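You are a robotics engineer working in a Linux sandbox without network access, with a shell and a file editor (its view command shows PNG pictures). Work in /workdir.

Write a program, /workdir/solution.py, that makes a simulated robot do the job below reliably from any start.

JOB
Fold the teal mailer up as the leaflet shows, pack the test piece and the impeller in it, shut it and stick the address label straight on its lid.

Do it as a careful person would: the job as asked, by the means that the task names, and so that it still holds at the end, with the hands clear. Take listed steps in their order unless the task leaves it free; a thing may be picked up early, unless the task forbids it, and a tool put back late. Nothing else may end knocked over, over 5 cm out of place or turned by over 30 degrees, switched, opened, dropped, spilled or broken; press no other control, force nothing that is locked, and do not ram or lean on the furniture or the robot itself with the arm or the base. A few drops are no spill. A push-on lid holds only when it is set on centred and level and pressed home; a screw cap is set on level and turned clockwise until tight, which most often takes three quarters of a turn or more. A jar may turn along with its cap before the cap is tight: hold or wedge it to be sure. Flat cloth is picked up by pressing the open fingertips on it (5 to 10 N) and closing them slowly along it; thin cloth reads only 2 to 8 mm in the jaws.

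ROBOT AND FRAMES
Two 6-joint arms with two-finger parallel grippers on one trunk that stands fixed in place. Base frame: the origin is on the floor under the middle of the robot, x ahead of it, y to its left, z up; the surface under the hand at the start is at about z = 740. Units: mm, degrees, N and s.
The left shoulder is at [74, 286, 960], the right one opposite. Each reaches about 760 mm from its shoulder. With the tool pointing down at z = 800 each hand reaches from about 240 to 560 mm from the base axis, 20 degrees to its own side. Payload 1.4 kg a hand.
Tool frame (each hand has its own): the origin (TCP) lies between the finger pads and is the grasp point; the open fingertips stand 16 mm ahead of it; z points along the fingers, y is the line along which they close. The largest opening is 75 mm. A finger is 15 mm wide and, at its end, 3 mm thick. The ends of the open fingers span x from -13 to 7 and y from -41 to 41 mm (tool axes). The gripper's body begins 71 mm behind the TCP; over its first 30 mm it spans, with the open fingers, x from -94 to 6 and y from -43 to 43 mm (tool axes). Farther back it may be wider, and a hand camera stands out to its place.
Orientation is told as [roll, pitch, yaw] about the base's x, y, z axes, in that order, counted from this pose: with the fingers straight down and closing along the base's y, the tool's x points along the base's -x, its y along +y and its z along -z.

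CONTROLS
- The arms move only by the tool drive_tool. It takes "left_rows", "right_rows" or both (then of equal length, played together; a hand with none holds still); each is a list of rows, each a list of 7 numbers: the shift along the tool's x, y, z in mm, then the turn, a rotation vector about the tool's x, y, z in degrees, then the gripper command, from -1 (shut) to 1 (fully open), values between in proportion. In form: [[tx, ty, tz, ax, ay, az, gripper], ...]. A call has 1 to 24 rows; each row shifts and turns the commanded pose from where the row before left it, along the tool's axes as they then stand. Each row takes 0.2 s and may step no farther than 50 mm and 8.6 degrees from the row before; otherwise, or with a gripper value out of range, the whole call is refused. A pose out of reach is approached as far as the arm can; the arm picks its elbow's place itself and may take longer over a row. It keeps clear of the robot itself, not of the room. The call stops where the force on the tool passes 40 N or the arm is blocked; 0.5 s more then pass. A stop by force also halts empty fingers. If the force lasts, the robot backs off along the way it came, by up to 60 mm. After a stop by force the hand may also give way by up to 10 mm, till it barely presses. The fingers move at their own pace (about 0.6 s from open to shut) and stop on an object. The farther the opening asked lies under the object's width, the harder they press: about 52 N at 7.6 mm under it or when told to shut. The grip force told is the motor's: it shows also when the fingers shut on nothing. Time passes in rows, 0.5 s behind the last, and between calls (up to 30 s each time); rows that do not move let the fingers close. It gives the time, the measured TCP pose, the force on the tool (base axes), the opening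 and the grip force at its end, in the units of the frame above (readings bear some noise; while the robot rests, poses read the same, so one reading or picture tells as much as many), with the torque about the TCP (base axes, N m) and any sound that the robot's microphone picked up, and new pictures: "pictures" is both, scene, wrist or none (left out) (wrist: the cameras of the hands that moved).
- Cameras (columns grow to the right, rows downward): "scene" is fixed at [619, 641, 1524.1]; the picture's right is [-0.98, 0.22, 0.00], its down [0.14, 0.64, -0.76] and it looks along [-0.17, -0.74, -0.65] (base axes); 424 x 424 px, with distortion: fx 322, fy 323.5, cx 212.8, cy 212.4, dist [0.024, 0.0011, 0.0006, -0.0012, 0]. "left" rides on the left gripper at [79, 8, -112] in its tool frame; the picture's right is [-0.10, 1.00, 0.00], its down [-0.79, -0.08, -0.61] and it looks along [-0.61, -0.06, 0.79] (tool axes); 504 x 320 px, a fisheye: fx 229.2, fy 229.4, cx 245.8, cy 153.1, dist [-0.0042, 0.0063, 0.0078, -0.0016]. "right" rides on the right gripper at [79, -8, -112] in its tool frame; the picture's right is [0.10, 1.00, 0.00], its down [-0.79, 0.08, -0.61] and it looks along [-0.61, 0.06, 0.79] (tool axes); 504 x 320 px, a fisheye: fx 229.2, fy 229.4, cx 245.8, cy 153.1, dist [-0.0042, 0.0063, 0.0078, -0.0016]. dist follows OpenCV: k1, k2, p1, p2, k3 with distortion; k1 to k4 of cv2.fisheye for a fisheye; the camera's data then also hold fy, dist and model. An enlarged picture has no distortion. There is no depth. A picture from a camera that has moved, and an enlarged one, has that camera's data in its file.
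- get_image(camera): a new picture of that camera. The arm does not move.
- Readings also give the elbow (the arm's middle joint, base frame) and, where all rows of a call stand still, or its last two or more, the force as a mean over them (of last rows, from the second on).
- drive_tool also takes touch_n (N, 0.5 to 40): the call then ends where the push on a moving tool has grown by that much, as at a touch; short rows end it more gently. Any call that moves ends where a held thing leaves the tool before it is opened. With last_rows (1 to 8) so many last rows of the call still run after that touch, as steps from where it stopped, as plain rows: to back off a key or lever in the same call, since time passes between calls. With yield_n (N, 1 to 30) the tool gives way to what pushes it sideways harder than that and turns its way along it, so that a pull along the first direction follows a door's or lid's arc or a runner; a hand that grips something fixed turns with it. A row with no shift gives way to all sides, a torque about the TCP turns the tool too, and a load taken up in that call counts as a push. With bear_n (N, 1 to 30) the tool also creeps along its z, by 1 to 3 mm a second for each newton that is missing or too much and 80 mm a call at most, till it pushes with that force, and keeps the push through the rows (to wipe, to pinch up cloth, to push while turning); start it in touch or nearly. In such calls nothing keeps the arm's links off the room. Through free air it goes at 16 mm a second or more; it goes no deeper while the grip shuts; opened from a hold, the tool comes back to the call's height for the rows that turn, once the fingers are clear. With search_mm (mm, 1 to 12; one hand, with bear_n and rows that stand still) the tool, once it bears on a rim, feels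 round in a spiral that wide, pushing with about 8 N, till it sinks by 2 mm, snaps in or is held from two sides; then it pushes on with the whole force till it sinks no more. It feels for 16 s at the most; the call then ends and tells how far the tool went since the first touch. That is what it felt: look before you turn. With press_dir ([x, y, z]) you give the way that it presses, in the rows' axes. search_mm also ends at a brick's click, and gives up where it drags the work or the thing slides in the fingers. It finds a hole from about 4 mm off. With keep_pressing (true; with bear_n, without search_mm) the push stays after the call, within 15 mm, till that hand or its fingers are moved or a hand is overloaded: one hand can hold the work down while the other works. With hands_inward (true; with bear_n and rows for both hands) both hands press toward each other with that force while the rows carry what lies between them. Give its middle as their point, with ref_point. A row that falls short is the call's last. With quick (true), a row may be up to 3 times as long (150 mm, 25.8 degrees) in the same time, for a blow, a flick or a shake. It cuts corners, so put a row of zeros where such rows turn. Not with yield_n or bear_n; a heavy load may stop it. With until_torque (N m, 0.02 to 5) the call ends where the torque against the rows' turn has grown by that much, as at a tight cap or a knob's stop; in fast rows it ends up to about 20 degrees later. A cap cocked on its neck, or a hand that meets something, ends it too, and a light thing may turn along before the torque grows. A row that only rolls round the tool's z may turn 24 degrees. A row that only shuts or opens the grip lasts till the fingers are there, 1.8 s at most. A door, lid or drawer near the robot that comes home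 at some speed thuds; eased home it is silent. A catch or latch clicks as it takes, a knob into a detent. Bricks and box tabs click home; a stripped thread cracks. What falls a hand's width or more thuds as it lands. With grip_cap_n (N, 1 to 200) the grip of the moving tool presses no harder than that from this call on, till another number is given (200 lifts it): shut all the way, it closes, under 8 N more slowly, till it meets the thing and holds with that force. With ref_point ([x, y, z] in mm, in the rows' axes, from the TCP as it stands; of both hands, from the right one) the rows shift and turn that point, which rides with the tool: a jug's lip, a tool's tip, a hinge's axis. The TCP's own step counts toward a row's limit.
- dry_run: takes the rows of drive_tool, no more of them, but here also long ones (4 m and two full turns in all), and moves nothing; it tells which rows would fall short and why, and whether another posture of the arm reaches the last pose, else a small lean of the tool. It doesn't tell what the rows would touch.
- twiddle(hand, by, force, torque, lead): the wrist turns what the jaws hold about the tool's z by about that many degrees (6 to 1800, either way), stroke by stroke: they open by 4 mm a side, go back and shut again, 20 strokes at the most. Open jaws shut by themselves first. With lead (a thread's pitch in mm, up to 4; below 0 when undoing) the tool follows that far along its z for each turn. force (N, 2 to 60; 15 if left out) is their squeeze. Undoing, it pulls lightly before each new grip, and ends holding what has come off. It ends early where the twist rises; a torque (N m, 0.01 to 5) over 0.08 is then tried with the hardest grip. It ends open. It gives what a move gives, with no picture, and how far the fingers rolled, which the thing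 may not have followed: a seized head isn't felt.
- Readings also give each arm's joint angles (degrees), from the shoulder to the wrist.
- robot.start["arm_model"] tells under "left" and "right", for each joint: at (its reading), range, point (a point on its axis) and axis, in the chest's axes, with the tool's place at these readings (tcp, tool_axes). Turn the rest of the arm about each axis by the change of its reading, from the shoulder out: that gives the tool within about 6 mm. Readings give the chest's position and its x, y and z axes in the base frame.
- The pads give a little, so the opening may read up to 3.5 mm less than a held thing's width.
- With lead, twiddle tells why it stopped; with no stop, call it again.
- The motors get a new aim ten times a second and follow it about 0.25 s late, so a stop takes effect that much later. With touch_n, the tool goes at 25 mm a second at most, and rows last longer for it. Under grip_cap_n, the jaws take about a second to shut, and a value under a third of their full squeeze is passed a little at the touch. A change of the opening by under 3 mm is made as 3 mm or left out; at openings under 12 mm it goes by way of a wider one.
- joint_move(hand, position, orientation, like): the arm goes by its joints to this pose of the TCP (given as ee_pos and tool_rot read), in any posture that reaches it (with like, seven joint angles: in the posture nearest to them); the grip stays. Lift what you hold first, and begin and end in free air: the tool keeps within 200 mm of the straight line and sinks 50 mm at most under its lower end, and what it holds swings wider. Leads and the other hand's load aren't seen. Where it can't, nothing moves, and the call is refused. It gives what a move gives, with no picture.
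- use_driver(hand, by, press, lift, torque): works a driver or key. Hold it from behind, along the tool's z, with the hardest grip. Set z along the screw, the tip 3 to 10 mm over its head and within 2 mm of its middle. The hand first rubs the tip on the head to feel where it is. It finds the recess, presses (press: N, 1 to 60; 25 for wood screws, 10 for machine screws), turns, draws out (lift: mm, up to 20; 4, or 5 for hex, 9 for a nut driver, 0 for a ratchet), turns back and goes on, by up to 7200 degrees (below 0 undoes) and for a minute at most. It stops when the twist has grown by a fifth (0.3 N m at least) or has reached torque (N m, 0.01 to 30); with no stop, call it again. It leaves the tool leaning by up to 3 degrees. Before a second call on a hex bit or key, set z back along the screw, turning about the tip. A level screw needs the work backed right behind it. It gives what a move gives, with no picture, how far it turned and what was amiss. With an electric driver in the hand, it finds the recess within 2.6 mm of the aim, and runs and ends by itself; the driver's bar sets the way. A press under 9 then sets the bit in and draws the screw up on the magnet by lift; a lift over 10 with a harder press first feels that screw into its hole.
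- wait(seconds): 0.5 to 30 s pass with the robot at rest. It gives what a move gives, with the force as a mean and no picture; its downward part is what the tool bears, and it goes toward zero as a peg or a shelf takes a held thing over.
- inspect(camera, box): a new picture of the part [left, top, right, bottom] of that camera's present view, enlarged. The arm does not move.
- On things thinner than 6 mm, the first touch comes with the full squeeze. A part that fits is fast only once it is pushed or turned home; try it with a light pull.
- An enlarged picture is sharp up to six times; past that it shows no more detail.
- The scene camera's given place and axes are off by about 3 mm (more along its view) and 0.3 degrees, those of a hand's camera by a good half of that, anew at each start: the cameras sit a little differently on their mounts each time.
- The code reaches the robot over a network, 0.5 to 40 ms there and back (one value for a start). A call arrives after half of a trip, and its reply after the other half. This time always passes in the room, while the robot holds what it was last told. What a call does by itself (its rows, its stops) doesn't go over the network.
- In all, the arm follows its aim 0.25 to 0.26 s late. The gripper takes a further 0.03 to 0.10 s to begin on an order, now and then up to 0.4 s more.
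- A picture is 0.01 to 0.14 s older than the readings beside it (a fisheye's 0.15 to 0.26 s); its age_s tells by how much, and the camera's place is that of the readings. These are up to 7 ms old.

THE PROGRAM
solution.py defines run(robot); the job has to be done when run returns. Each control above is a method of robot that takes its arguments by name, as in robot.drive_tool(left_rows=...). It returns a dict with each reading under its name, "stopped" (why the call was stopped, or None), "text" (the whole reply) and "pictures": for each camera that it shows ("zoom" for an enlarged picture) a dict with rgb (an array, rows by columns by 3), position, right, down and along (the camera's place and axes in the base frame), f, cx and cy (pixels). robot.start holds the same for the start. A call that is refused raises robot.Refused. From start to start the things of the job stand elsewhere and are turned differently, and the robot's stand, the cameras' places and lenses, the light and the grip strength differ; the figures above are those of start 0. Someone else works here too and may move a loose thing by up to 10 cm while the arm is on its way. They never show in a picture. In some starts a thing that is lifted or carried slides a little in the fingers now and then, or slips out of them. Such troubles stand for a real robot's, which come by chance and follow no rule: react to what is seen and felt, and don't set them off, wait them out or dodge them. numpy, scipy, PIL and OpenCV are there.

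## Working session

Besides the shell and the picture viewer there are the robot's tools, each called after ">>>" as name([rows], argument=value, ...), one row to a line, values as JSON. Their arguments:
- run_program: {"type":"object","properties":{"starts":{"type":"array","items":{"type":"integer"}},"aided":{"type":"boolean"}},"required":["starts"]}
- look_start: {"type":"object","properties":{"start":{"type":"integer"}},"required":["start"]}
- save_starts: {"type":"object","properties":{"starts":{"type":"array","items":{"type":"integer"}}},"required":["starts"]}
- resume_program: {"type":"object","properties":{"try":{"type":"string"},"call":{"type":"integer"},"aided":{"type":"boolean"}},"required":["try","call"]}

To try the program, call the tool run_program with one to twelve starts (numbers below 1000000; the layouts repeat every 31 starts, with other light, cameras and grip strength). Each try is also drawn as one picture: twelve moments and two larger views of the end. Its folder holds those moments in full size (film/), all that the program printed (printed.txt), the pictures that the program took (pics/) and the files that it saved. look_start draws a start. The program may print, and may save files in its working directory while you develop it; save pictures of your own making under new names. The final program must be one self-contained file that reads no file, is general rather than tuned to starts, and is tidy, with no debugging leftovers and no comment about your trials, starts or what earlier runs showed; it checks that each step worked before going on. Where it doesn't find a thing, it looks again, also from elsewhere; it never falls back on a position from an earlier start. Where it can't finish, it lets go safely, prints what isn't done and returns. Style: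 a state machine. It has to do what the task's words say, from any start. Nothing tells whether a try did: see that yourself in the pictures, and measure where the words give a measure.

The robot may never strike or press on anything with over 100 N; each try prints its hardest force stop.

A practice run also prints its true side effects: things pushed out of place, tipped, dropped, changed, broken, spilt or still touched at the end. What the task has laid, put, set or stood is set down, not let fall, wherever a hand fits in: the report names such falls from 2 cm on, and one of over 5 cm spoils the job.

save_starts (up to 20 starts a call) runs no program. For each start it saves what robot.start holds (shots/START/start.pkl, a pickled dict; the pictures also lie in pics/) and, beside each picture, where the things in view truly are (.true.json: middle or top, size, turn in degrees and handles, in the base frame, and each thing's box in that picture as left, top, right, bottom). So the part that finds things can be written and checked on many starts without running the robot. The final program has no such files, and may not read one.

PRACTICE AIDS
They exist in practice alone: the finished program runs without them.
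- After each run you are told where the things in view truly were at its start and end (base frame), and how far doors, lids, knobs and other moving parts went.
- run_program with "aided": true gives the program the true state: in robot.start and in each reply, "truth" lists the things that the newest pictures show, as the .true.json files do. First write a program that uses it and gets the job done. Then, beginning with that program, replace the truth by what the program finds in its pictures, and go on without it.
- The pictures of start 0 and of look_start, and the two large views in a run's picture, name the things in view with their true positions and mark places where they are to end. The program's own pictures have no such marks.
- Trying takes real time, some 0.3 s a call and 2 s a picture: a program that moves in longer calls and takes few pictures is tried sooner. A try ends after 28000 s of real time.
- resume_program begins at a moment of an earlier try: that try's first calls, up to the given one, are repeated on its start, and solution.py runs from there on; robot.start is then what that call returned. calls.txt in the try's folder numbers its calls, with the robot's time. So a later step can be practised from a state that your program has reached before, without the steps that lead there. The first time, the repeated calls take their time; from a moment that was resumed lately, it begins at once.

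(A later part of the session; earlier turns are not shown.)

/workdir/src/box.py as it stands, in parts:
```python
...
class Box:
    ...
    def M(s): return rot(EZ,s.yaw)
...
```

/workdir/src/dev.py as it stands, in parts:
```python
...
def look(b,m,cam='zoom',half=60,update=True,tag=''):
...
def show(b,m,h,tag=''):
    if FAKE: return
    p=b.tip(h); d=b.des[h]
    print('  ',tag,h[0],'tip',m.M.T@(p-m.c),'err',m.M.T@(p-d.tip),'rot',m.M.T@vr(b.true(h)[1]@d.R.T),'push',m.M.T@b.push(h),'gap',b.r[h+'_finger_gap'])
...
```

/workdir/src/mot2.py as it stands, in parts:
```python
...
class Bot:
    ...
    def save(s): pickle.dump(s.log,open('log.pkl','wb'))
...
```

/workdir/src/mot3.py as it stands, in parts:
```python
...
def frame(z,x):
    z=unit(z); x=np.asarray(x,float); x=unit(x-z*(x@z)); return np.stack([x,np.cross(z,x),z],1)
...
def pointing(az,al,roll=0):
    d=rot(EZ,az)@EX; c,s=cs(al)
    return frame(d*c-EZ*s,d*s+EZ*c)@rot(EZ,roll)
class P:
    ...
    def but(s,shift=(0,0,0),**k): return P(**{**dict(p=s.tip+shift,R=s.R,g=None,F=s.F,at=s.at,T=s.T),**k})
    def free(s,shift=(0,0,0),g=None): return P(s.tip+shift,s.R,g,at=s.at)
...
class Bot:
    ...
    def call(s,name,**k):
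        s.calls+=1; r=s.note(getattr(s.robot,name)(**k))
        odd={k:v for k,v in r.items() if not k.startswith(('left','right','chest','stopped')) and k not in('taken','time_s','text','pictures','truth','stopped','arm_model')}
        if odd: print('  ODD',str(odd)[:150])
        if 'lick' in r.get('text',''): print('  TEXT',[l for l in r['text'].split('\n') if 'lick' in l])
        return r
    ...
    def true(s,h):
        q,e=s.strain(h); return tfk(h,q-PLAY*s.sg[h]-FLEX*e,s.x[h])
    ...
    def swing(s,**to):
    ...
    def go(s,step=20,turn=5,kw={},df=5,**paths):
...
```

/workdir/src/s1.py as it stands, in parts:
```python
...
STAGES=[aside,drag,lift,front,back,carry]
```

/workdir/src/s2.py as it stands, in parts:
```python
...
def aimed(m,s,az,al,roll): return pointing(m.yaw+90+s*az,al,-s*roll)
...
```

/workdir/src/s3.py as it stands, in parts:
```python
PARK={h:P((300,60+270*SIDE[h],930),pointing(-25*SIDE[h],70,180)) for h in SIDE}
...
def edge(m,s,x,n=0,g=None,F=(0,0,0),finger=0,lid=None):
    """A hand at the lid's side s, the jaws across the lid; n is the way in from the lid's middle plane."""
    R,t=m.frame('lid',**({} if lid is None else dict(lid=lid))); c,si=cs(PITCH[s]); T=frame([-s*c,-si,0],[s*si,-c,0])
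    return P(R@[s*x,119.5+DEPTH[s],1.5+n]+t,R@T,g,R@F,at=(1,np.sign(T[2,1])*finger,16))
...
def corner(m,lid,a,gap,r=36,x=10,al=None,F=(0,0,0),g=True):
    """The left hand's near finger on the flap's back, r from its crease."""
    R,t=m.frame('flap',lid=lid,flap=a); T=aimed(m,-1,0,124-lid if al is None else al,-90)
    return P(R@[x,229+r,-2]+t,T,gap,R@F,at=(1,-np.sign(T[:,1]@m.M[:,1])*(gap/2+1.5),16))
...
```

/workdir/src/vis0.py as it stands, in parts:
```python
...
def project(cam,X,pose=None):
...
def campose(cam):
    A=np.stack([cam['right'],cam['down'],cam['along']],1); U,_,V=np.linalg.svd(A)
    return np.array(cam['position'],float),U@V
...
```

```bash
cd /workdir && sed -i 's/124-lid if al is None else al,-90)/124-lid if al is None else al,90)/' src/s3.py && ./dv s1,s2,s3 053:pack | tail -9
```

```text
  ~ left lid:fing+1 flap:edge+5 wing-:fing-4 | wing b.go(**{h:path,o:[H.but(F=-w.F) for w in path]},step=14); sh
  ~ right wing+:rail-3 | wing b.go(**{h:[at(120,48),at(135,40),edge(m,s,54,10,28),edge(m,s
  ~ left lid:fing+9 flap:edge+9 wing-:fing+8 | wing b.go(**{h:[at(120,48),at(135,40),edge(m,s,54,10,28),edge(m,s
== mark wing2 call 189
  ~ right lid:fing+4 flap:edge-4 wing+:fing+5 | flap b.go(right=[edge(m,1,56,1.5,lid=a) for a in (14,28,L)]); m.a
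  ~ left flap:fing-3 | flap b.go(left=path,right=[H.but(F=-w.F*[1,1,0]) for w in path],s
  ~ right lid:fing+5 flap:edge-3 wing+:fing+2 | flap b.go(left=path,right=[H.but(F=-w.F*[1,1,0]) for w in path],s
== mark flap call 195
robot time 37
```

>>> resume_program(try="runs/053_start22", call=181, aided=true)

```text
start 22: the program ran to its end; ended at 345 s after 22 calls; force stops 0; side effects: sp box lid is still touched; sp box flap is still touched; sp box right dust is still touched; picture: runs/054_start22/film.png
truly, at the start (base frame, mm): teal mailer middle [433.0, -12.0, 741.0], turned -180.0 degrees; test piece middle [264.0, 212.0, 749.0], turned 80.0 degrees; teal mailer inside top [433.0, -16.0, 743.0], turned -180.0 degrees; impeller middle [492.0, 318.0, 749.0], turned -51.0 degrees; address label middle [363.0, -390.0, 815.0], turned -90.0 degrees; teal mailer right lid wing middle [328.0, -187.0, 741.0], turned to 0.0 degrees (shut 90.0, open 0.0); teal mailer lid middle [433.0, -187.0, 741.0], turned to -0.0 degrees (shut 90.0, open 0.0); teal mailer right back ear middle [318.0, -99.0, 741.0], turned to 0.0 degrees (shut 90.0, open 0.0); teal mailer back wall middle [433.0, -100.0, 741.0], turned to -0.0 degrees (shut 90.0, open 0.0); teal mailer tuck flap middle [433.0, -269.0, 741.0], turned to -0.0 degrees (shut 90.0, open 0.0); teal mailer right outer wall middle [308.0, -12.0, 741.0], turned to -0.0 degrees (shut 90.0, open 0.0); teal mailer left lid wing middle [538.0, -187.0, 741.0], turned to 0.0 degrees (shut 90.0, open 0.0); teal mailer right front ear middle [318.0, 74.0, 741.0], turned to -0.0 degrees (shut 90.0, open 0.0); label feeder middle [401.0, -390.0, 777.0], turned -90.0 degrees; teal mailer right wall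 top middle [273.0, -12.0, 741.0], turned to 0.0 degrees (shut 90.0, open 0.0); teal mailer right inner wall middle [239.0, -12.0, 741.0], turned to 0.0 degrees (shut 90.0, open 0.0)
truly, at the end (base frame, mm): teal mailer middle [430.0, 63.0, 741.0], turned -94.0 degrees; test piece middle [421.0, 35.0, 752.0], turned 177.0 degrees; impeller middle [421.0, 97.0, 752.0], turned 5.0 degrees; teal mailer right lid wing middle [441.0, 3.0, 842.0], turned to 172.0 degrees (shut 90.0, open 0.0); teal mailer tuck flap middle [393.0, 66.0, 862.0], turned to 99.1 degrees (shut 90.0, open 0.0); teal mailer lid middle [447.0, 62.0, 844.0], turned to 42.3 degrees (shut 90.0, open 0.0); teal mailer right wall top middle [425.0, -27.0, 805.0], turned to 89.0 degrees (shut 90.0, open 0.0); teal mailer right inner wall middle [425.0, -23.0, 774.0], turned to 90.3 degrees (shut 90.0, open 0.0); teal mailer right outer wall middle [424.0, -30.0, 773.0], turned to 89.6 degrees (shut 90.0, open 0.0); teal mailer left lid wing middle [436.0, 140.0, 829.0], turned to 102.7 degrees (shut 90.0, open 0.0); teal mailer front wall middle [374.0, 67.0, 773.0], turned to 89.7 degrees (shut 90.0, open 0.0); teal mailer back wall middle [486.0, 60.0, 773.0], turned to 91.2 degrees (shut 90.0, open 0.0); teal mailer left wall top middle [436.0, 153.0, 805.0], turned to 86.8 degrees (shut 90.0, open 0.0); teal mailer left inner wall middle [436.0, 149.0, 774.0], turned to 92.6 degrees (shut 90.0, open 0.0); teal mailer left outer wall middle [436.0, 157.0, 773.0], turned to 89.6 degrees (shut 90.0, open 0.0); leaflet middle [819.0, -50.0, 873.0], turned -90.0 degrees
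truly, parts that move: teal mailer right lid wing turns from 90 (shut) to 0 (open) degrees: 0 at the start, -1.3 to 172 on the way, 172 at the end; teal mailer lid turns from 90 (shut) to 0 (open) degrees: -0 at the start, -1.5 to 42.3 on the way, 42.3 at the end; teal mailer right back ear turns from 90 (shut) to 0 (open) degrees: 0 at the start, 0 to 0 on the way, 0 at the end; teal mailer back wall turns from 90 (shut) to 0 (open) degrees: -0 at the start, -0 to 91.2 on the way, 91.2 at the end; teal mailer tuck flap turns from 90 (shut) to 0 (open) degrees: -0 at the start, -0 to 99.1 on the way, 99.1 at the end; teal mailer right outer wall turns from 90 (shut) to 0 (open) degrees: -0 at the start, -0 to 89.6 on the way, 89.6 at the end; teal mailer left lid wing turns from 90 (shut) to 0 (open) degrees: 0 at the start, 0 to 172 on the way, 102.7 at the end; teal mailer right front ear turns from 90 (shut) to 0 (open) degrees: -0 at the start, -0 to 89.5 on the way, 89.5 at the end
tip [ 63.2  58.8 123.9] err [ 1.2  0.7 -2.5] rot [-0.  -0.3 -0.3] push [ 0.  -0.3  0.2] gap 2.0
== mark grab call 183
    l tip [-68.3   8.9 123. ] err [ 6.9 -7.6 -0.1] rot [-0.7 -0.7 -1. ] push [0.8 0.3 1.6] gap 57.6
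    r tip [ 60.5  57.8 124.1] err [-1.5 -0.4 -2.4] rot [ 0.1 -0.2  0.1] push [-2.6 -0.4  0.5] gap 2.0
  t=317 box [425.0, 53.0, 741.0] -89.0 tilt 0 lid=-1 outer+=90 top+=89 inner+=90 bear-=90 outer-=90 top-=87 inner-=92 wing-=115
    l tip [-54.5  52.4 121.6] err [ 1.5 -4.2 -0.9] rot [-0.4  0.1 -0.1] push [-0.9 -0.   0.9] gap 6.4
    r tip [ 60.7  56.5 123.8] err [-1.3 -1.6 -2.6] rot [-0.3 -0.   0.2] push [ 0.7 -0.1  0.1] gap 2.0
  t=319 box [424.0, 55.0, 742.0] -89.0 tilt 0 lid=-2 outer+=90 top+=89 inner+=90 bear-=90 outer-=90 top-=87 inner-=92 wing-=172
== mark wing1 call 188
    r tip [ 73.4  15.9 122.5] err [-1.8 -0.6 -4.6] rot [ 0.  -0.7  0.1] push [-2.1 -0.2  1.6] gap 58.0
    l tip [-52.3  52.1 122. ] err [ 3.7 -4.5 -0.5] rot [-0.5  0.  -0.9] push [2.4 0.4 1. ] gap 6.2
  t=326 box [424.0, 54.0, 742.0] -88.0 tilt 0 back=90 lid=-1 fear+=90 outer+=90 top+=89 inner+=90 wing+=103 outer-=90 top-=87 inner-=92 wing-=172
    r tip [ 58.7  55.6 123.8] err [ 2.7 -1.  -2.7] rot [-0.  -0.   0.4] push [-1.   0.2 -0. ] gap 4.8
    l tip [-55.6  52.4 121.9] err [ 0.4 -4.2 -0.6] rot [-0.5  0.  -0.8] push [0.  0.5 0.1] gap 6.2
  t=328 box [424.0, 56.0, 741.0] -88.0 tilt 0 back=90 lid=-2 fear+=90 outer+=90 top+=89 inner+=90 wing+=172 outer-=90 top-=87 inner-=92 wing-=172
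== mark wing2 call 193
  t=330 box [426.0, 58.0, 742.0] -91.0 tilt 0 front=90 back=90 lid=-1 outer+=90 top+=89 inner+=90 wing+=172 outer-=90 top-=87 inner-=92 wing-=103
    r tip [ 57.8  17.1 107.1] err [ 1.8  2.8 -2.6] rot [-0.6 -0.4 -1. ] push [ 0.5 -0.9  0.8] gap 4.4
  t=333 box [431.0, 64.0, 742.0] -94.0 tilt 1 front=90 back=91 lid=39 outer+=90 top+=89 inner+=90 wing+=172 outer-=90 top-=87 inner-=92 wing-=103
    l tip [  9.  -40.9 115.3] err [-1.   4.  -5.6] rot [ 0.9  1.1 -4. ] push [-0.7  3.2 -0.9] gap 68.0
    r tip [ 55.9  14.7 106. ] err [-0.1  0.4 -3.7] rot [ 1.6 -0.6 -0.3] push [ 3.1 -6.7  0.3] gap 4.4
  t=345 box [430.0, 63.0, 741.0] -94.0 tilt 0 front=90 back=91 lid=42 flap=99 outer+=90 top+=89 wing+=172 outer-=90 top-=87 inner-=93 wing-=103
  ODD {'3.54 times; it has an f, cx and cy of its own': ''}
  t=345 box [430.0, 63.0, 741.0] -94.0 tilt 0 front=90 back=91 lid=42 flap=99 outer+=90 top+=89 inner+=90 wing+=172 outer-=90 top-=87 inner-=93 wing-=103
== mark flap call 203
```

```bash
cd /workdir && python3 -c "
from PIL import Image
import glob
fs=sorted(glob.glob('runs/054_start22/pics/*.png')); print(fs)
a,b=Image.open(fs[-2]),Image.open(fs[-1]); M=Image.new('RGB',(a.width+b.width,max(a.height,b.height))); M.paste(a,(0,0)); M.paste(b,(a.width,0)); M.save('pics/m.png')"
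```

```text
['runs/054_start22/pics/227_left.png', 'runs/054_start22/pics/232_left.png', 'runs/054_start22/pics/235_left.png', 'runs/054_start22/pics/238_right.png', 'runs/054_start22/pics/240_right.png', 'runs/054_start22/pics/242_left.png', 'runs/054_start22/pics/244_left.png', 'runs/054_start22/pics/250_left.png', 'runs/054_start22/pics/251_zoom.png']
```

View /workdir/pics/m.png

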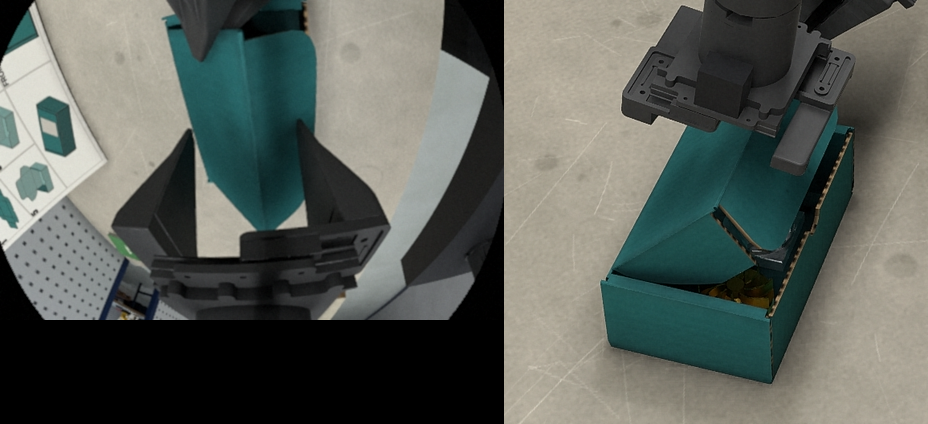

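```bash
cd /workdir && cat >> src/s3.py <<'EOF'
def vee(m,lid,g=None,F=(0,0,0),x=10,D=31):
    """The corner between lid and flap in the left hand's jaws."""
    R,t=m.frame('lid',lid=lid); T=aimed(m,-1,0,123-lid,90)
    return P(R@[x,229,1.5]+t+D*T[:,2],T,g,m.M@F)
def pinch(b,m):
    h='left'; L=m.a['lid']; H=b.des['right']; w=vee(m,L,52,(0,2,-2))
    b.go(left=[w],right=[H.but(F=.3*H.F)]); show(b,m,h); look(b,m,h,update=False)
    w=vee(m,L,30,(0,0,-1)); b.go(left=[w]*6,right=[H.free()]); show(b,m,h); look(b,m,h,update=False)
def pinch(b,m):
    h='left'; L=m.a['lid']; H=b.des['right']; w=vee(m,L,54,(0,2,-2))
    b.go(left=[w],right=[H.but(F=.3*H.F)]); show(b,m,h); look(b,m,h,update=False)
    w=vee(m,L,30,(0,0,-1)); b.go(left=[w]*6,kw=dict(grip_cap_n=15)); b.go(right=[H.free()]); show(b,m,h); look(b,m,h,update=False)
    b.go(right=[H.free(g=22),H.free(),edge(m,1,90,2),edge(m,1,135,5)]); show(b,m,h); look(b,m,'right',update=False)
def shut(b,m):
    h='left'; L=m.a['lid']
    for a in (50,57,64):
        b.go(left=[vee(m,a,F=(0,0,-2))]); show(b,m,h); look(b,m,'right',update=False)
    def at(a,gap,f=3,al=59):
        R,t=m.frame('lid',lid=a); T=aimed(m,-1,0,al,90)
        return P(R@[10,229-37,0]+t,T,gap,f*R[:,2],at=(1,np.sign(T[:,1]@m.M[:,1])*gap/2,16))
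    b.go(left=[at(65,44),at(66,52),at(68,60),at(70,66)]); show(b,m,h); look(b,m,'right',update=False)
    for a,f in ((78,4),(86,6),(90,10),(90,18)):
        b.go(left=[at(a,66,f)]); show(b,m,h); look(b,m,'right',update=False)
    b.go(left=[at(90,66,0),at(90,66,0).free((0,0,60))]); look(b,m,'right'); b.call('wait',seconds=10); look(b,m,'right'); look(b,m)
STAGES+=[pinch,shut]
EOF
./dv s1,s2,s3 054:flap
```

```text
resume runs/054_start22 call 203
  ~ left flap:fing+1 | pinch b.go(left=[w],right=[H.but(F=.3*H.F)]); show(b,m,h); look(b,
  ~ right lid:fing+6 flap:edge-4 wing+:fing+7 | pinch b.go(left=[w],right=[H.but(F=.3*H.F)]); show(b,m,h); look(b,
  ~ left flap:fing-1 | pinch w=vee(m,L,30,(0,0,-1)); b.go(left=[w]*6,kw=dict(grip_cap_n=1
  ~ right lid:fing+6 flap:edge+1 wing+:fing+7 | pinch w=vee(m,L,30,(0,0,-1)); b.go(left=[w]*6,kw=dict(grip_cap_n=1
  ! arm 9 body 85 joint 15 camera/edge@2/7 {'right': array([435.3, -77.2, 847.4])}
== mark pinch call 207
  ~ left lid:fing-4 flap:rail-3 | shut b.go(left=[vee(m,a,F=(0,0,-2))]); show(b,m,h); look(b,m,'rig
  ~ left lid:edge-4 flap:body-12 | shut b.go(left=[vee(m,a,F=(0,0,-2))]); show(b,m,h); look(b,m,'rig
  ~ left lid:edge-2 flap:body-8 | shut b.go(left=[vee(m,a,F=(0,0,-2))]); show(b,m,h); look(b,m,'rig
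  ~ left lid:edge+4 flap:edge-2 | shut b.go(left=[at(65,44),at(66,52),at(68,60),at(70,66)]); show(b
  ~ left wing-:edge+3 | shut b.go(left=[at(a,66,f)]); show(b,m,h); look(b,m,'right',updat
  ~ left flap:fore+5 wing-:edge-1 | shut b.go(left=[at(a,66,f)]); show(b,m,h); look(b,m,'right',updat
  ~ left flap:fore+8 fear-:edge+6 outer-:edge+8 top-:edge+4 inner-:edge+3 | shut b.go(left=[at(a,66,f)]); show(b,m,h); look(b,m,'right',updat
  ~ left top-:edge+9 table:fing+6 | shut b.go(left=[at(a,66,f)]); show(b,m,h); look(b,m,'right',updat
  ~ left lid:edge-3 flap:fing-4 top-:edge+8 inner-:edge+8 wing-:edge-4 | shut b.go(left=[at(90,66,0),at(90,66,0).free((0,0,60))]); look(b,
== mark shut call 217
robot time 14
```

>>> resume_program(try="runs/054_start22", call=203, aided=true)

```text
start 22: the program ran to its end; ended at 372 s after 28 calls; force stops 0; side effects: none; picture: runs/055_start22/film.png
truly, at the start (base frame, mm): teal mailer middle [433.0, -12.0, 741.0], turned -180.0 degrees; test piece middle [264.0, 212.0, 749.0], turned 80.0 degrees; teal mailer inside top [433.0, -16.0, 743.0], turned -180.0 degrees; impeller middle [492.0, 318.0, 749.0], turned -51.0 degrees; address label middle [363.0, -390.0, 815.0], turned -90.0 degrees; teal mailer right lid wing middle [328.0, -187.0, 741.0], turned to 0.0 degrees (shut 90.0, open 0.0); teal mailer lid middle [433.0, -187.0, 741.0], turned to -0.0 degrees (shut 90.0, open 0.0); teal mailer right back ear middle [318.0, -99.0, 741.0], turned to 0.0 degrees (shut 90.0, open 0.0); teal mailer back wall middle [433.0, -100.0, 741.0], turned to -0.0 degrees (shut 90.0, open 0.0); teal mailer tuck flap middle [433.0, -269.0, 741.0], turned to -0.0 degrees (shut 90.0, open 0.0); teal mailer right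 outer wall middle [308.0, -12.0, 741.0], turned to -0.0 degrees (shut 90.0, open 0.0); teal mailer left lid wing middle [538.0, -187.0, 741.0], turned to 0.0 degrees (shut 90.0, open 0.0); teal mailer right front ear middle [318.0, 74.0, 741.0], turned to -0.0 degrees (shut 90.0, open 0.0); label feeder middle [401.0, -390.0, 777.0], turned -90.0 degrees; teal mailer right wall top middle [273.0, -12.0, 741.0], turned to 0.0 degrees (shut 90.0, open 0.0); teal mailer right inner wall middle [239.0, -12.0, 741.0], turned to 0.0 degrees (shut 90.0, open 0.0)
truly, at the end (base frame, mm): teal mailer middle [428.0, 64.0, 741.0], turned -98.0 degrees; address label middle [363.0, -390.0, 815.0], turned -90.0 degrees; teal mailer lid middle [429.0, 64.0, 802.0], turned to 91.5 degrees (shut 90.0, open 0.0); teal mailer right wall top middle [415.0, -25.0, 805.0], turned to 88.9 degrees (shut 90.0, open 0.0); teal mailer front wall middle [372.0, 72.0, 773.0], turned to 89.4 degrees (shut 90.0, open 0.0); teal mailer tuck flap middle [375.0, 71.0, 772.0], turned to 88.1 degrees (shut 90.0, open 0.0); teal mailer right outer wall middle [415.0, -29.0, 773.0], turned to 89.6 degrees (shut 90.0, open 0.0); teal mailer right inner wall middle [416.0, -22.0, 774.0], turned to 90.4 degrees (shut 90.0, open 0.0); teal mailer left wall top middle [441.0, 153.0, 805.0], turned to 86.7 degrees (shut 90.0, open 0.0); teal mailer left lid wing middle [440.0, 140.0, 780.0], turned to 102.5 degrees (shut 90.0, open 0.0); teal mailer back wall middle [484.0, 56.0, 773.0], turned to 90.9 degrees (shut 90.0, open 0.0); teal mailer left inner wall middle [440.0, 149.0, 774.0], turned to 92.7 degrees (shut 90.0, open 0.0); teal mailer left outer wall middle [441.0, 156.0, 773.0], turned to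 89.6 degrees (shut 90.0, open 0.0); label feeder middle [401.0, -390.0, 777.0], turned -90.0 degrees; leaflet middle [819.0, -50.0, 873.0], turned -90.0 degrees
truly, parts that move: teal mailer right lid wing turns from 90 (shut) to 0 (open) degrees: 0 at the start, -1.3 to 172 on the way, 103.2 at the end; teal mailer lid turns from 90 (shut) to 0 (open) degrees: -0 at the start, -1.5 to 91.5 on the way, 91.5 at the end; teal mailer right back ear turns from 90 (shut) to 0 (open) degrees: 0 at the start, 0 to 0 on the way, 0 at the end; teal mailer back wall turns from 90 (shut) to 0 (open) degrees: -0 at the start, -0 to 91.2 on the way, 90.9 at the end; teal mailer tuck flap turns from 90 (shut) to 0 (open) degrees: -0 at the start, -0 to 115.2 on the way, 88.1 at the end; teal mailer right outer wall turns from 90 (shut) to 0 (open) degrees: -0 at the start, -0 to 89.6 on the way, 89.6 at the end; teal mailer left lid wing turns from 90 (shut) to 0 (open) degrees: 0 at the start, 0 to 172 on the way, 102.5 at the end; teal mailer right front ear turns from 90 (shut) to 0 (open) degrees: -0 at the start, -0 to -0 on the way, -0 at the end
8 -17.2 107. ] err [-0.2  0.7  1.5] rot [ 0.4  1.9 -5.7] push [ 0.  -0.3 -1.9] gap 35.2
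  t=352 box [432.0, 63.0, 741.0] -95.0 tilt 0 front=90 back=91 lid=51 flap=115 outer+=90 top+=89 inner+=90 wing+=106 top-=87 inner-=93 wing-=103
    l tip [  9.4 -21.   98.9] err [-0.6  1.2  2.8] rot [ 0.4  2.7 -6.3] push [ 0.3 -0.  -2.8] gap 34.6
  t=353 box [433.0, 63.0, 741.0] -96.0 tilt 0 front=90 back=91 lid=58 flap=115 outer+=90 top+=89 inner+=90 wing+=106 top-=87 inner-=93 wing-=103
    l tip [  8.7 -25.4  88.5] err [-1.3  0.2  2.3] rot [ 0.4  4.2 -6.7] push [ 0.6  0.4 -3.6] gap 33.2
  t=354 box [433.0, 62.0, 741.0] -96.0 tilt 0 front=90 back=91 lid=65 flap=115 outer+=90 top+=89 inner+=90 wing+=106 top-=87 inner-=93 wing-=103
    l tip [ 10.2 -11.8  90.9] err [ 0.2 -1.  -0. ] rot [ 0.1  5.1 -9.1] push [-0.2 -1.2 -2.8] gap 66.0
  t=356 box [430.0, 63.0, 741.0] -97.0 tilt 0 front=89 back=91 lid=69 flap=103 outer+=90 top+=89 inner+=90 wing+=103 top-=87 inner-=93 wing-=103
    l tip [  6.9 -21.8  70.1] err [ -3.1  -8.  -11.2] rot [-1.5  6.7 -9.9] push [-0.9 -1.8 -1.8] gap 66.0
  t=357 box [428.0, 64.0, 741.0] -98.0 tilt 0 front=89 back=91 lid=86 flap=93 outer+=90 top+=89 inner+=90 wing+=103 top-=87 inner-=93 wing-=103
    l tip [  5.2 -25.4  62.5] err [-4.8 -9.9 -8.8] rot [ -2.    7.2 -10.1] push [ 1.1  1.7 -7.6] gap 66.0
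  t=358 box [427.0, 64.0, 741.0] -98.0 tilt 0 front=89 back=91 lid=91 flap=88 outer+=90 top+=89 inner+=90 wing+=103 top-=87 inner-=93 wing-=102
    l tip [  4.5 -25.4  61.3] err [-5.5 -9.6 -4.9] rot [ -1.7   6.9 -10. ] push [  2.1   3.4 -13.9] gap 66.2
  t=358 box [427.0, 64.0, 741.0] -98.0 tilt 0 front=89 back=91 lid=92 flap=88 outer+=90 top+=89 inner+=90 wing+=103 top-=87 inner-=93 wing-=102
    l tip [  5.  -29.2  55.3] err [ -5.  -13.5 -10.9] rot [ -2.4   6.8 -10.4] push [  0.4   1.3 -19.6] gap 66.4
  t=360 box [427.0, 64.0, 741.0] -98.0 tilt 0 front=89 back=91 lid=92 flap=88 outer+=90 top+=89 inner+=90 wing+=103 top-=87 inner-=93 wing-=102
  t=362 box [428.0, 64.0, 741.0] -98.0 tilt 0 front=89 back=91 lid=92 flap=88 outer+=90 top+=89 inner+=90 wing+=103 top-=87 inner-=93 wing-=102
  t=372 box [428.0, 64.0, 741.0] -98.0 tilt 0 front=89 back=91 lid=92 flap=88 outer+=90 top+=89 inner+=90 wing+=103 top-=87 inner-=93 wing-=102
  ODD {'3.54 times; it has an f, cx and cy of its own': ''}
  t=372 box [428.0, 64.0, 741.0] -98.0 tilt 0 front=89 back=91 lid=92 flap=88 outer+=90 top+=89 inner+=90 wing+=103 top-=87 inner-=93 wing-=102
== mark shut call 231
```

```bash
cd /workdir && head -12 runs/055_start22/printed.txt | cut -c1-200; python3 -c "
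from PIL import Image
import glob
fs=sorted(glob.glob('runs/055_start22/pics/*.png')); print(fs[-3:])
a,b=Image.open(fs[-2]),Image.open(fs[-1]); M=Image.new('RGB',(a.width+b.width,max(a.height,b.height))); M.paste(a,(0,0)); M.paste(b,(a.width,0)); M.save('pics/m.png')"
```

```text
    l tip [  8.2 -11.8 114.3] err [-1.8 -0.3 -1.2] rot [ 0.1  0.9 -4.4] push [-0.1  1.6 -1.1] gap 54.0
  t=346 box [431.0, 63.0, 741.0] -94.0 tilt 0 front=90 back=91 lid=42 flap=104 outer+=90 top+=89 inner+=90 wing+=172 top-=87 inner-=93 wing-=103
    l tip [  9.   -9.6 114.9] err [-1.   1.8 -0.6] rot [ 0.5  0.8 -4.5] push [-0.2 -0.6 -0.1] gap 40.4
  t=348 box [431.0, 63.0, 741.0] -94.0 tilt 0 front=90 back=91 lid=42 flap=115 outer+=90 top+=89 inner+=90 wing+=172 top-=87 inner-=93 wing-=103
  ! arm 9 body 85 joint 15 camera/edge@2/7 {'right': array([435.3, -77.2, 847.4])}
    l tip [  9.   -9.6 115. ] err [-1.   1.8 -0.5] rot [ 0.6  0.7 -4.5] push [-0.3 -0.7  0.2] gap 40.4
  t=350 box [431.0, 63.0, 741.0] -94.0 tilt 0 front=90 back=91 lid=42 flap=115 outer+=90 top+=89 inner+=90 wing+=107 top-=87 inner-=93 wing-=103
== mark pinch call 210
    l tip [  9.8 -17.2 107. ] err [-0.2  0.7  1.5] rot [ 0.4  1.9 -5.7] push [ 0.  -0.3 -1.9] gap 35.2
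  t=352 box [432.0, 63.0, 741.0] -95.0 tilt 0 front=90 back=91 lid=51 flap=115 outer+=90 top+=89 inner+=90 wing+=106 top-=87 inner-=93 wing-=103
    l tip [  9.4 -21.   98.9] err [-0.6  1.2  2.8] rot [ 0.4  2.7 -6.3] push [ 0.3 -0.  -2.8] gap 34.6
  t=353 box [433.0, 63.0, 741.0] -96.0 tilt 0 front=90 back=91 lid=58 flap=115 outer+=90 top+=89 inner+=90 wing+=106 top-=87 inner-=93 wing-=103
['runs/055_start22/pics/279_right.png', 'runs/055_start22/pics/281_right.png', 'runs/055_start22/pics/282_zoom.png']
```

View /workdir/pics/m.png

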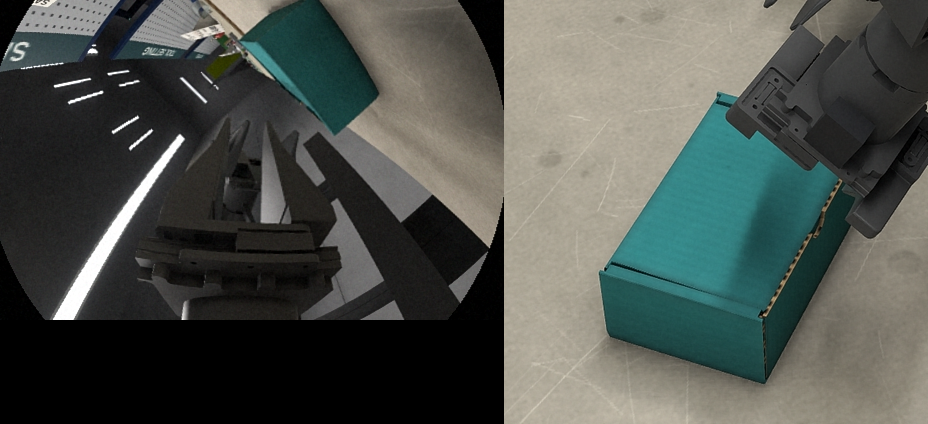

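```bash
cd /workdir && cat >> src/s3.py <<'EOF'
def peek(b,m):
    t=b.truth['address label']; print(t,b.truth.get('label feeder')); c=np.array(t['centre'])
    b.go(right=[b.des['right'].free((0,-40,60),75)]); b.swing(left=PARK['left'])
    for p,R in (((-20,60,70),pointing(-60,70,180)),((-40,70,40),pointing(-50,45,180)),((0,120,10),pointing(-45,35,180))):
        b.swing(right=P(c+p,R)); look(b,m,'right',update=False)
    b.call('inspect',camera='right',box=[150,40,350,200])
STAGES+=[peek]
EOF
./dv s1,s2,s3 055:shut; python3 -c "
import json,glob
for n in (22,6,11):
  for f in glob.glob(f'/workdir/shots/{n}/pics/*.true.json'):
    for t in json.load(open(f))['things']:
        if 'label' in t['name']: print(n,f[-20:],t)
" | cut -c1-400
```

```text
resume runs/055_start22 call 231
{'name': 'address label', 'centre': [363.0, -390.0, 815.0], 'size': [60.0, 90.0, 0.0], 'yaw': -90.0, 'tilt': 0, 'foot_top_z': [814.0, 816.0]} {'name': 'label feeder', 'ce
== mark peek call 238
robot time 13
22 /000_scene.true.json {'name': 'address label', 'centre': [363.0, -390.0, 815.0], 'size': [60.0, 90.0, 0.0], 'yaw': -90.0, 'tilt': 0, 'foot_top_z': [814.0, 816.0], 'box': [249, 111, 259, 123]}
22 /000_scene.true.json {'name': 'label feeder', 'centre': [401.0, -390.0, 777.0], 'size': [120.0, 118.0, 75.0], 'yaw': -90.0, 'tilt': 0, 'foot_top_z': [740.0, 815.0], 'box': [206, 106, 253, 142]}
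22 /000_right.true.json {'name': 'address label', 'centre': [363.0, -390.0, 815.0], 'size': [60.0, 90.0, 0.0], 'yaw': -90.0, 'tilt': 0, 'foot_top_z': [814.0, 816.0], 'box': [58, 38, 118, 116]}
22 /000_right.true.json {'name': 'label feeder', 'centre': [401.0, -390.0, 777.0], 'size': [120.0, 118.0, 75.0], 'yaw': -90.0, 'tilt': 0, 'foot_top_z': [740.0, 815.0], 'box': [50, 50, 155, 145]}
22 s/000_left.true.json {'name': 'address label', 'centre': [363.0, -390.0, 815.0], 'size': [60.0, 90.0, 0.0], 'yaw': -90.0, 'tilt': 0, 'foot_top_z': [814.0, 816.0], 'box': [11, 131, 42, 167]}
22 s/000_left.true.json {'name': 'label feeder', 'centre': [401.0, -390.0, 777.0], 'size': [120.0, 118.0, 75.0], 'yaw': -90.0, 'tilt': 0, 'foot_top_z': [740.0, 815.0], 'box': [12, 124, 75, 186]}
6 /000_scene.true.json {'name': 'address label', 'centre': [406.0, -194.0, 815.0], 'size': [60.0, 90.0, 0.0], 'yaw': -106.0, 'tilt': 0, 'foot_top_z': [814.0, 816.0], 'box': [301, 164, 344, 187]}
6 /000_scene.true.json {'name': 'label feeder', 'centre': [442.0, -204.0, 777.0], 'size': [120.0, 118.0, 75.0], 'yaw': -106.0, 'tilt': 0, 'foot_top_z': [740.0, 815.0], 'box': [276, 154, 343, 209]}
6 /000_right.true.json {'name': 'address label', 'centre': [406.0, -194.0, 815.0], 'size': [60.0, 90.0, 0.0], 'yaw': -106.0, 'tilt': 0, 'foot_top_z': [814.0, 816.0], 'box': [342, 130, 400, 188]}
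6 /000_right.true.json {'name': 'label feeder', 'centre': [442.0, -204.0, 777.0], 'size': [120.0, 118.0, 75.0], 'yaw': -106.0, 'tilt': 0, 'foot_top_z': [740.0, 815.0], 'box': [314, 119, 398, 206]}
6 s/000_left.true.json {'name': 'address label', 'centre': [406.0, -194.0, 815.0], 'size': [60.0, 90.0, 0.0], 'yaw': -106.0, 'tilt': 0, 'foot_top_z': [814.0, 816.0], 'box': [45, 131, 73, 166]}
6 s/000_left.true.json {'name': 'label feeder', 'centre': [442.0, -204.0, 777.0], 'size': [120.0, 118.0, 75.0], 'yaw': -106.0, 'tilt': 0, 'foot_top_z': [740.0, 815.0], 'box': [43, 124, 100, 183]}
11 /000_scene.true.json {'name': 'address label', 'centre': [437.0, -255.0, 815.0], 'size': [60.0, 90.0, 0.0], 'yaw': -125.0, 'tilt': 0, 'foot_top_z': [814.0, 816.0], 'box': [257, 146, 285, 162]}
11 /000_scene.true.json {'name': 'label feeder', 'centre': [468.0, -277.0, 777.0], 'size': [120.0, 118.0, 75.0], 'yaw': -125.0, 'tilt': 0, 'foot_top_z': [740.0, 815.0], 'box': [243, 140, 287, 178]}
11 /000_right.true.json {'name': 'address label', 'centre': [437.0, -255.0, 815.0], 'size': [60.0, 90.0, 0.0], 'yaw': -125.0, 'tilt': 0, 'foot_top_z': [814.0, 816.0], 'box': [107, 138, 147, 178]}
11 /000_right.true.json {'name': 'label feeder', 'centre': [468.0, -277.0, 777.0], 'size': [120.0, 118.0, 75.0], 'yaw': -125.0, 'tilt': 0, 'foot_top_z': [740.0, 815.0], 'box': [93, 122, 158, 190]}
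11 s/000_left.true.json {'name': 'address label', 'centre': [437.0, -255.0, 815.0], 'size': [60.0, 90.0, 0.0], 'yaw': -125.0, 'tilt': 0, 'foot_top_z': [814.0, 816.0], 'box': [31, 131, 54, 170]}
11 s/000_left.true.json {'name': 'label feeder', 'centre': [468.0, -277.0, 777.0], 'size': [120.0, 118.0, 75.0], 'yaw': -125.0, 'tilt': 0, 'foot_top_z': [740.0, 815.0], 'box': [26, 118, 78, 186]}
```

>>> resume_program(try="runs/055_start22", call=231, aided=true)

```text
start 22: the program ran to its end; ended at 386 s after 10 calls; force stops 0; side effects: none; picture: runs/056_start22/film.png
truly, at the start (base frame, mm): teal mailer middle [433.0, -12.0, 741.0], turned -180.0 degrees; test piece middle [264.0, 212.0, 749.0], turned 80.0 degrees; teal mailer inside top [433.0, -16.0, 743.0], turned -180.0 degrees; impeller middle [492.0, 318.0, 749.0], turned -51.0 degrees; address label middle [363.0, -390.0, 815.0], turned -90.0 degrees; teal mailer right lid wing middle [328.0, -187.0, 741.0], turned to 0.0 degrees (shut 90.0, open 0.0); teal mailer lid middle [433.0, -187.0, 741.0], turned to -0.0 degrees (shut 90.0, open 0.0); teal mailer right back ear middle [318.0, -99.0, 741.0], turned to 0.0 degrees (shut 90.0, open 0.0); teal mailer back wall middle [433.0, -100.0, 741.0], turned to -0.0 degrees (shut 90.0, open 0.0); teal mailer tuck flap middle [433.0, -269.0, 741.0], turned to -0.0 degrees (shut 90.0, open 0.0); teal mailer right outer wall middle [308.0, -12.0, 741.0], turned to -0.0 degrees (shut 90.0, open 0.0); teal mailer left lid wing middle [538.0, -187.0, 741.0], turned to 0.0 degrees (shut 90.0, open 0.0); teal mailer right front ear middle [318.0, 74.0, 741.0], turned to -0.0 degrees (shut 90.0, open 0.0); label feeder middle [401.0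, -390.0, 777.0], turned -90.0 degrees; teal mailer right wall top middle [273.0, -12.0, 741.0], turned to 0.0 degrees (shut 90.0, open 0.0); teal mailer right inner wall middle [239.0, -12.0, 741.0], turned to 0.0 degrees (shut 90.0, open 0.0)
truly, at the end (base frame, mm): teal mailer middle [428.0, 64.0, 741.0], turned -98.0 degrees; address label middle [363.0, -390.0, 815.0], turned -90.0 degrees; label feeder middle [401.0, -390.0, 777.0], turned -90.0 degrees; teal mailer right wall top middle [415.0, -25.0, 805.0], turned to 88.9 degrees (shut 90.0, open 0.0); teal mailer right outer wall middle [415.0, -29.0, 773.0], turned to 89.6 degrees (shut 90.0, open 0.0); teal mailer left wall top middle [441.0, 153.0, 805.0], turned to 86.7 degrees (shut 90.0, open 0.0); teal mailer left outer wall middle [441.0, 156.0, 773.0], turned to 89.6 degrees (shut 90.0, open 0.0); teal mailer front wall middle [372.0, 72.0, 773.0], turned to 89.4 degrees (shut 90.0, open 0.0); teal mailer tuck flap middle [375.0, 71.0, 772.0], turned to 88.1 degrees (shut 90.0, open 0.0); teal mailer lid middle [429.0, 64.0, 802.0], turned to 91.5 degrees (shut 90.0, open 0.0); teal mailer back wall middle [484.0, 56.0, 773.0], turned to 90.9 degrees (shut 90.0, open 0.0)
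truly, parts that move: teal mailer right lid wing turns from 90 (shut) to 0 (open) degrees: 0 at the start, 0 to 172 on the way, 103.2 at the end; teal mailer lid turns from 90 (shut) to 0 (open) degrees: -0 at the start, -0 to 91.5 on the way, 91.5 at the end; teal mailer right back ear turns from 90 (shut) to 0 (open) degrees: 0 at the start, 0 to 0 on the way, 0 at the end; teal mailer back wall turns from 90 (shut) to 0 (open) degrees: -0 at the start, -0 to 91.2 on the way, 90.9 at the end; teal mailer tuck flap turns from 90 (shut) to 0 (open) degrees: -0 at the start, -0 to 115.2 on the way, 88.1 at the end; teal mailer right outer wall turns from 90 (shut) to 0 (open) degrees: -0 at the start, -0 to 89.6 on the way, 89.6 at the end; teal mailer left lid wing turns from 90 (shut) to 0 (open) degrees: 0 at the start, 0 to 102.7 on the way, 102.5 at the end; teal mailer right front ear turns from 90 (shut) to 0 (open) degrees: -0 at the start, -0 to -0 on the way, -0 at the end
{'name': 'address label', 'centre': [363.0, -390.0, 815.0], 'size': [60.0, 90.0, 0.0], 'yaw': -90.0, 'tilt': 0, 'foot_top_z': [814.0, 816.0]} {'name': 'label feeder', 'centre': [401.0, -390.0, 777.0], 'size': [120.0, 118.0, 75.0], 'yaw': -90.0, 'tilt': 0, 'foot_top_z': [740.0, 815.0]}
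  t=384 box [428.0, 64.0, 741.0] -98.0 tilt 0 front=89 back=91 lid=92 flap=88 outer+=90 top+=89 inner+=90 outer-=90 top-=87 inner-=93 wing-=102
  t=385 box [428.0, 64.0, 741.0] -98.0 tilt 0 front=89 back=91 lid=92 flap=88 outer+=90 top+=89 inner+=90 outer-=90 top-=87 inner-=93 wing-=102
  t=386 box [428.0, 64.0, 741.0] -98.0 tilt 0 front=89 back=91 lid=92 flap=88 outer+=90 top+=89 inner+=90 outer-=90 top-=87 inner-=93 wing-=102
  ODD {'2.14 times; it has an f, cx and cy of its own': ''}
== mark peek call 241
```

```bash
cd /workdir && cat > pm.py <<'EOF'
import sys,glob
from PIL import Image,ImageDraw
run=sorted(glob.glob('/workdir/runs/%s*'%sys.argv[1]))[-1]; fs=sorted(glob.glob(run+'/pics/*.png'))
a=sys.argv[2]; fs=eval('fs[%s]'%a) if ':' in a else [fs[int(i)] for i in a.split(',')]
nc=int(sys.argv[3]) if len(sys.argv)>3 else 2; sc=float(sys.argv[4]) if len(sys.argv)>4 else 1
ims=[Image.open(f).convert('RGB') for f in fs]; ims=[i.resize((int(i.width*sc),int(i.height*sc)),Image.LANCZOS) for i in ims]
w,h=max(i.width for i in ims),max(i.height for i in ims); M=Image.new('RGB',(w*min(nc,len(ims)),h*((len(ims)+nc-1)//nc)))
for i,(im,f) in enumerate(zip(ims,fs)): ImageDraw.Draw(im).text((3,3),f.split('/')[-1],fill=(255,0,0)); M.paste(im,(w*(i%nc),h*(i//nc)))
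M.save('/workdir/pics/m.png'); print(len(fs),M.size)
EOF
python3 pm.py 056 -4: 2 1.4
```

```text
4 (1410, 1410)
```

View /workdir/pics/m.png

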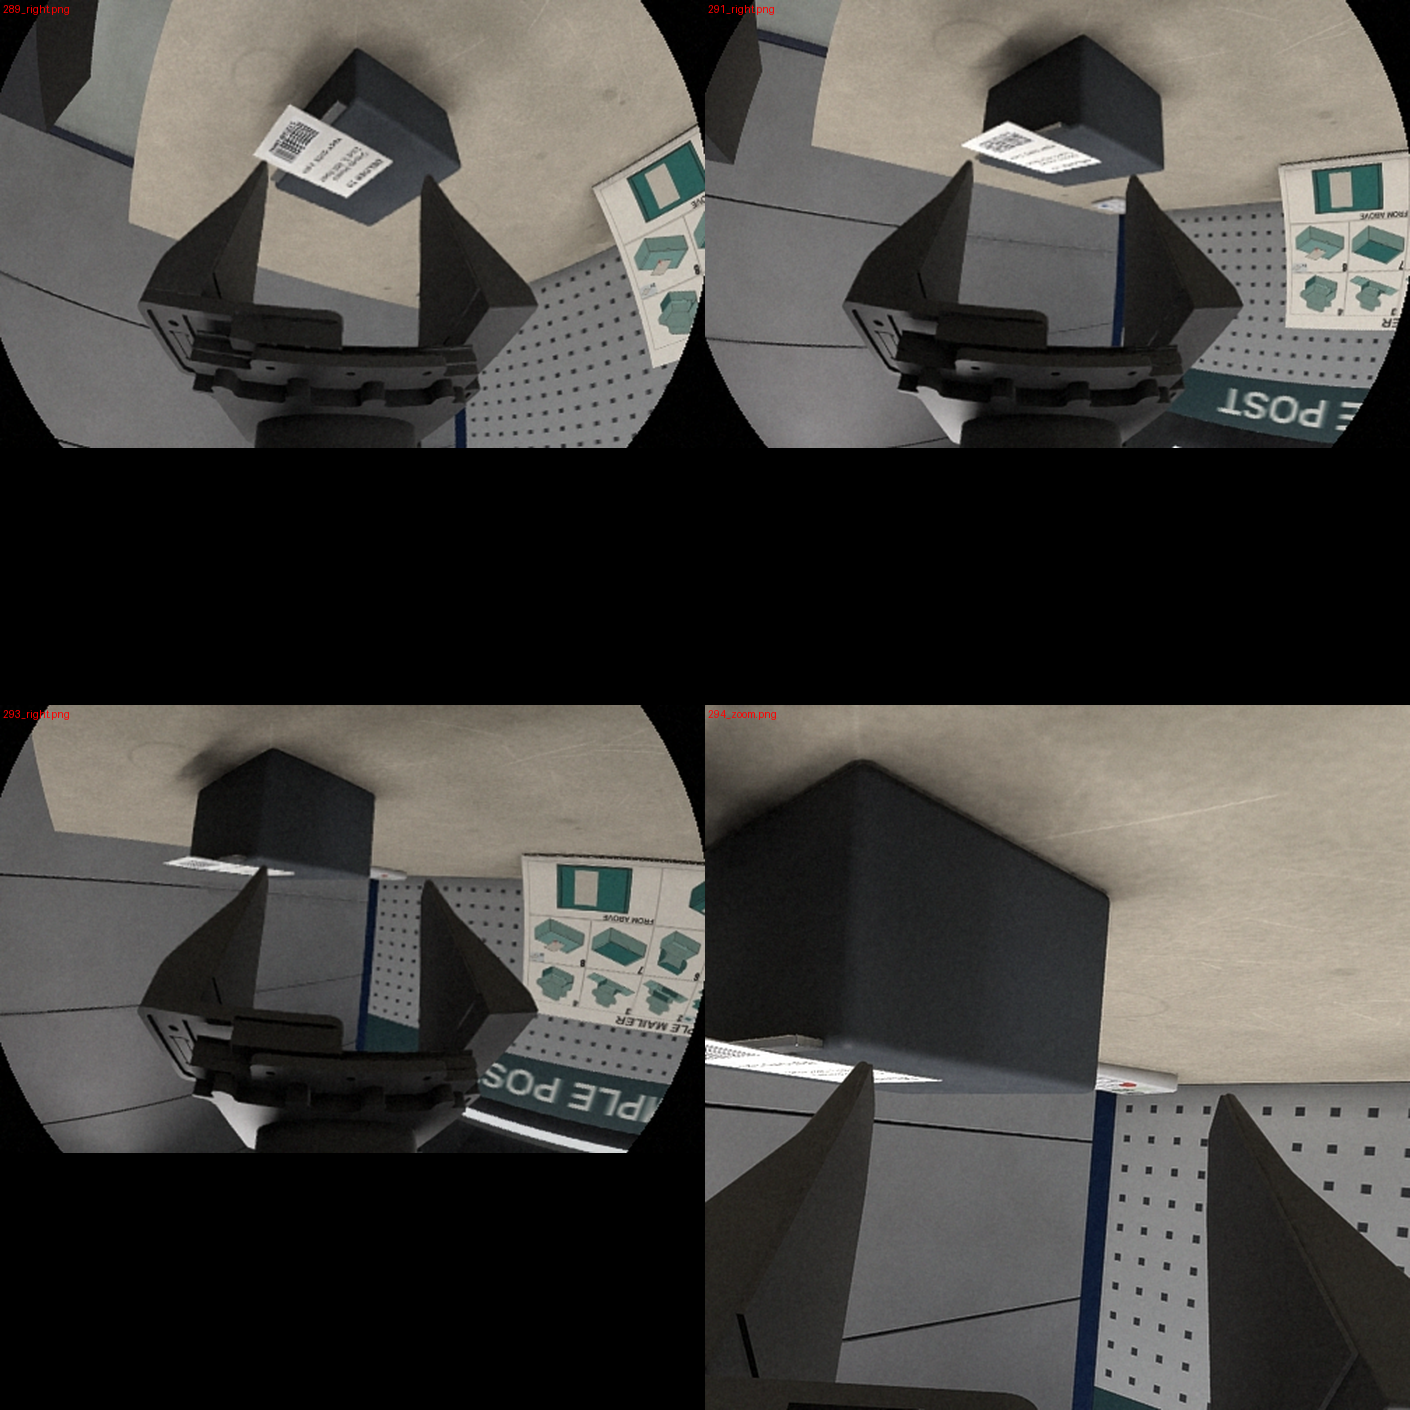

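```bash
cd /workdir && cat > /tmp/r1.py <<'EOF'
import pickle,numpy as np,cv2
exec(''.join(open(f'/workdir/src/{f}.py').read() for f in ['kin','col','mot3','box','vis0']))
S=pickle.load(open('/workdir/runs/056_start22/shots.pkl','rb'))
out=[]
for s in S[:2]:
    cam=s['cam']; c,A=campose(cam); pm,Rm=s['meas']['right']; pt,Rt=s['true']['right']; D=Rt@Rm.T; pose=(pt+D@(c-pm),D@A)
    print(cam.keys() if not out else '', s['x']['right'].shape)
    xs=np.arange(290,490,.4); ys=np.arange(-470,-310,.4); X=np.stack([*np.meshgrid(xs,ys),np.full((len(ys),len(xs)),815.)],-1)
    uv=project(cam,X,pose).astype('f4'); im=cv2.remap(cam['rgb'],uv[...,0],uv[...,1],cv2.INTER_CUBIC)[::-1].copy()
    im=(255*(im/255)**.6).astype('u1')
    for x in range(300,490,20): cv2.line(im,(int((x-290)/.4),0),(int((x-290)/.4),12),(255,0,0)); cv2.putText(im,str(x),(int((x-290)/.4)-12,24),0,.35,(255,0,0))
    out.append(im)
cv2.imwrite('/workdir/pics/m.png',np.hstack(out)[...,::-1])
EOF
python3 /tmp/r1.py
```

```text
dict_keys(['position', 'right', 'down', 'along', 'f', 'cx', 'cy', 'fy', 'dist', 'model', 'age_s', 'rgb']) (18,)
 (18,)
```

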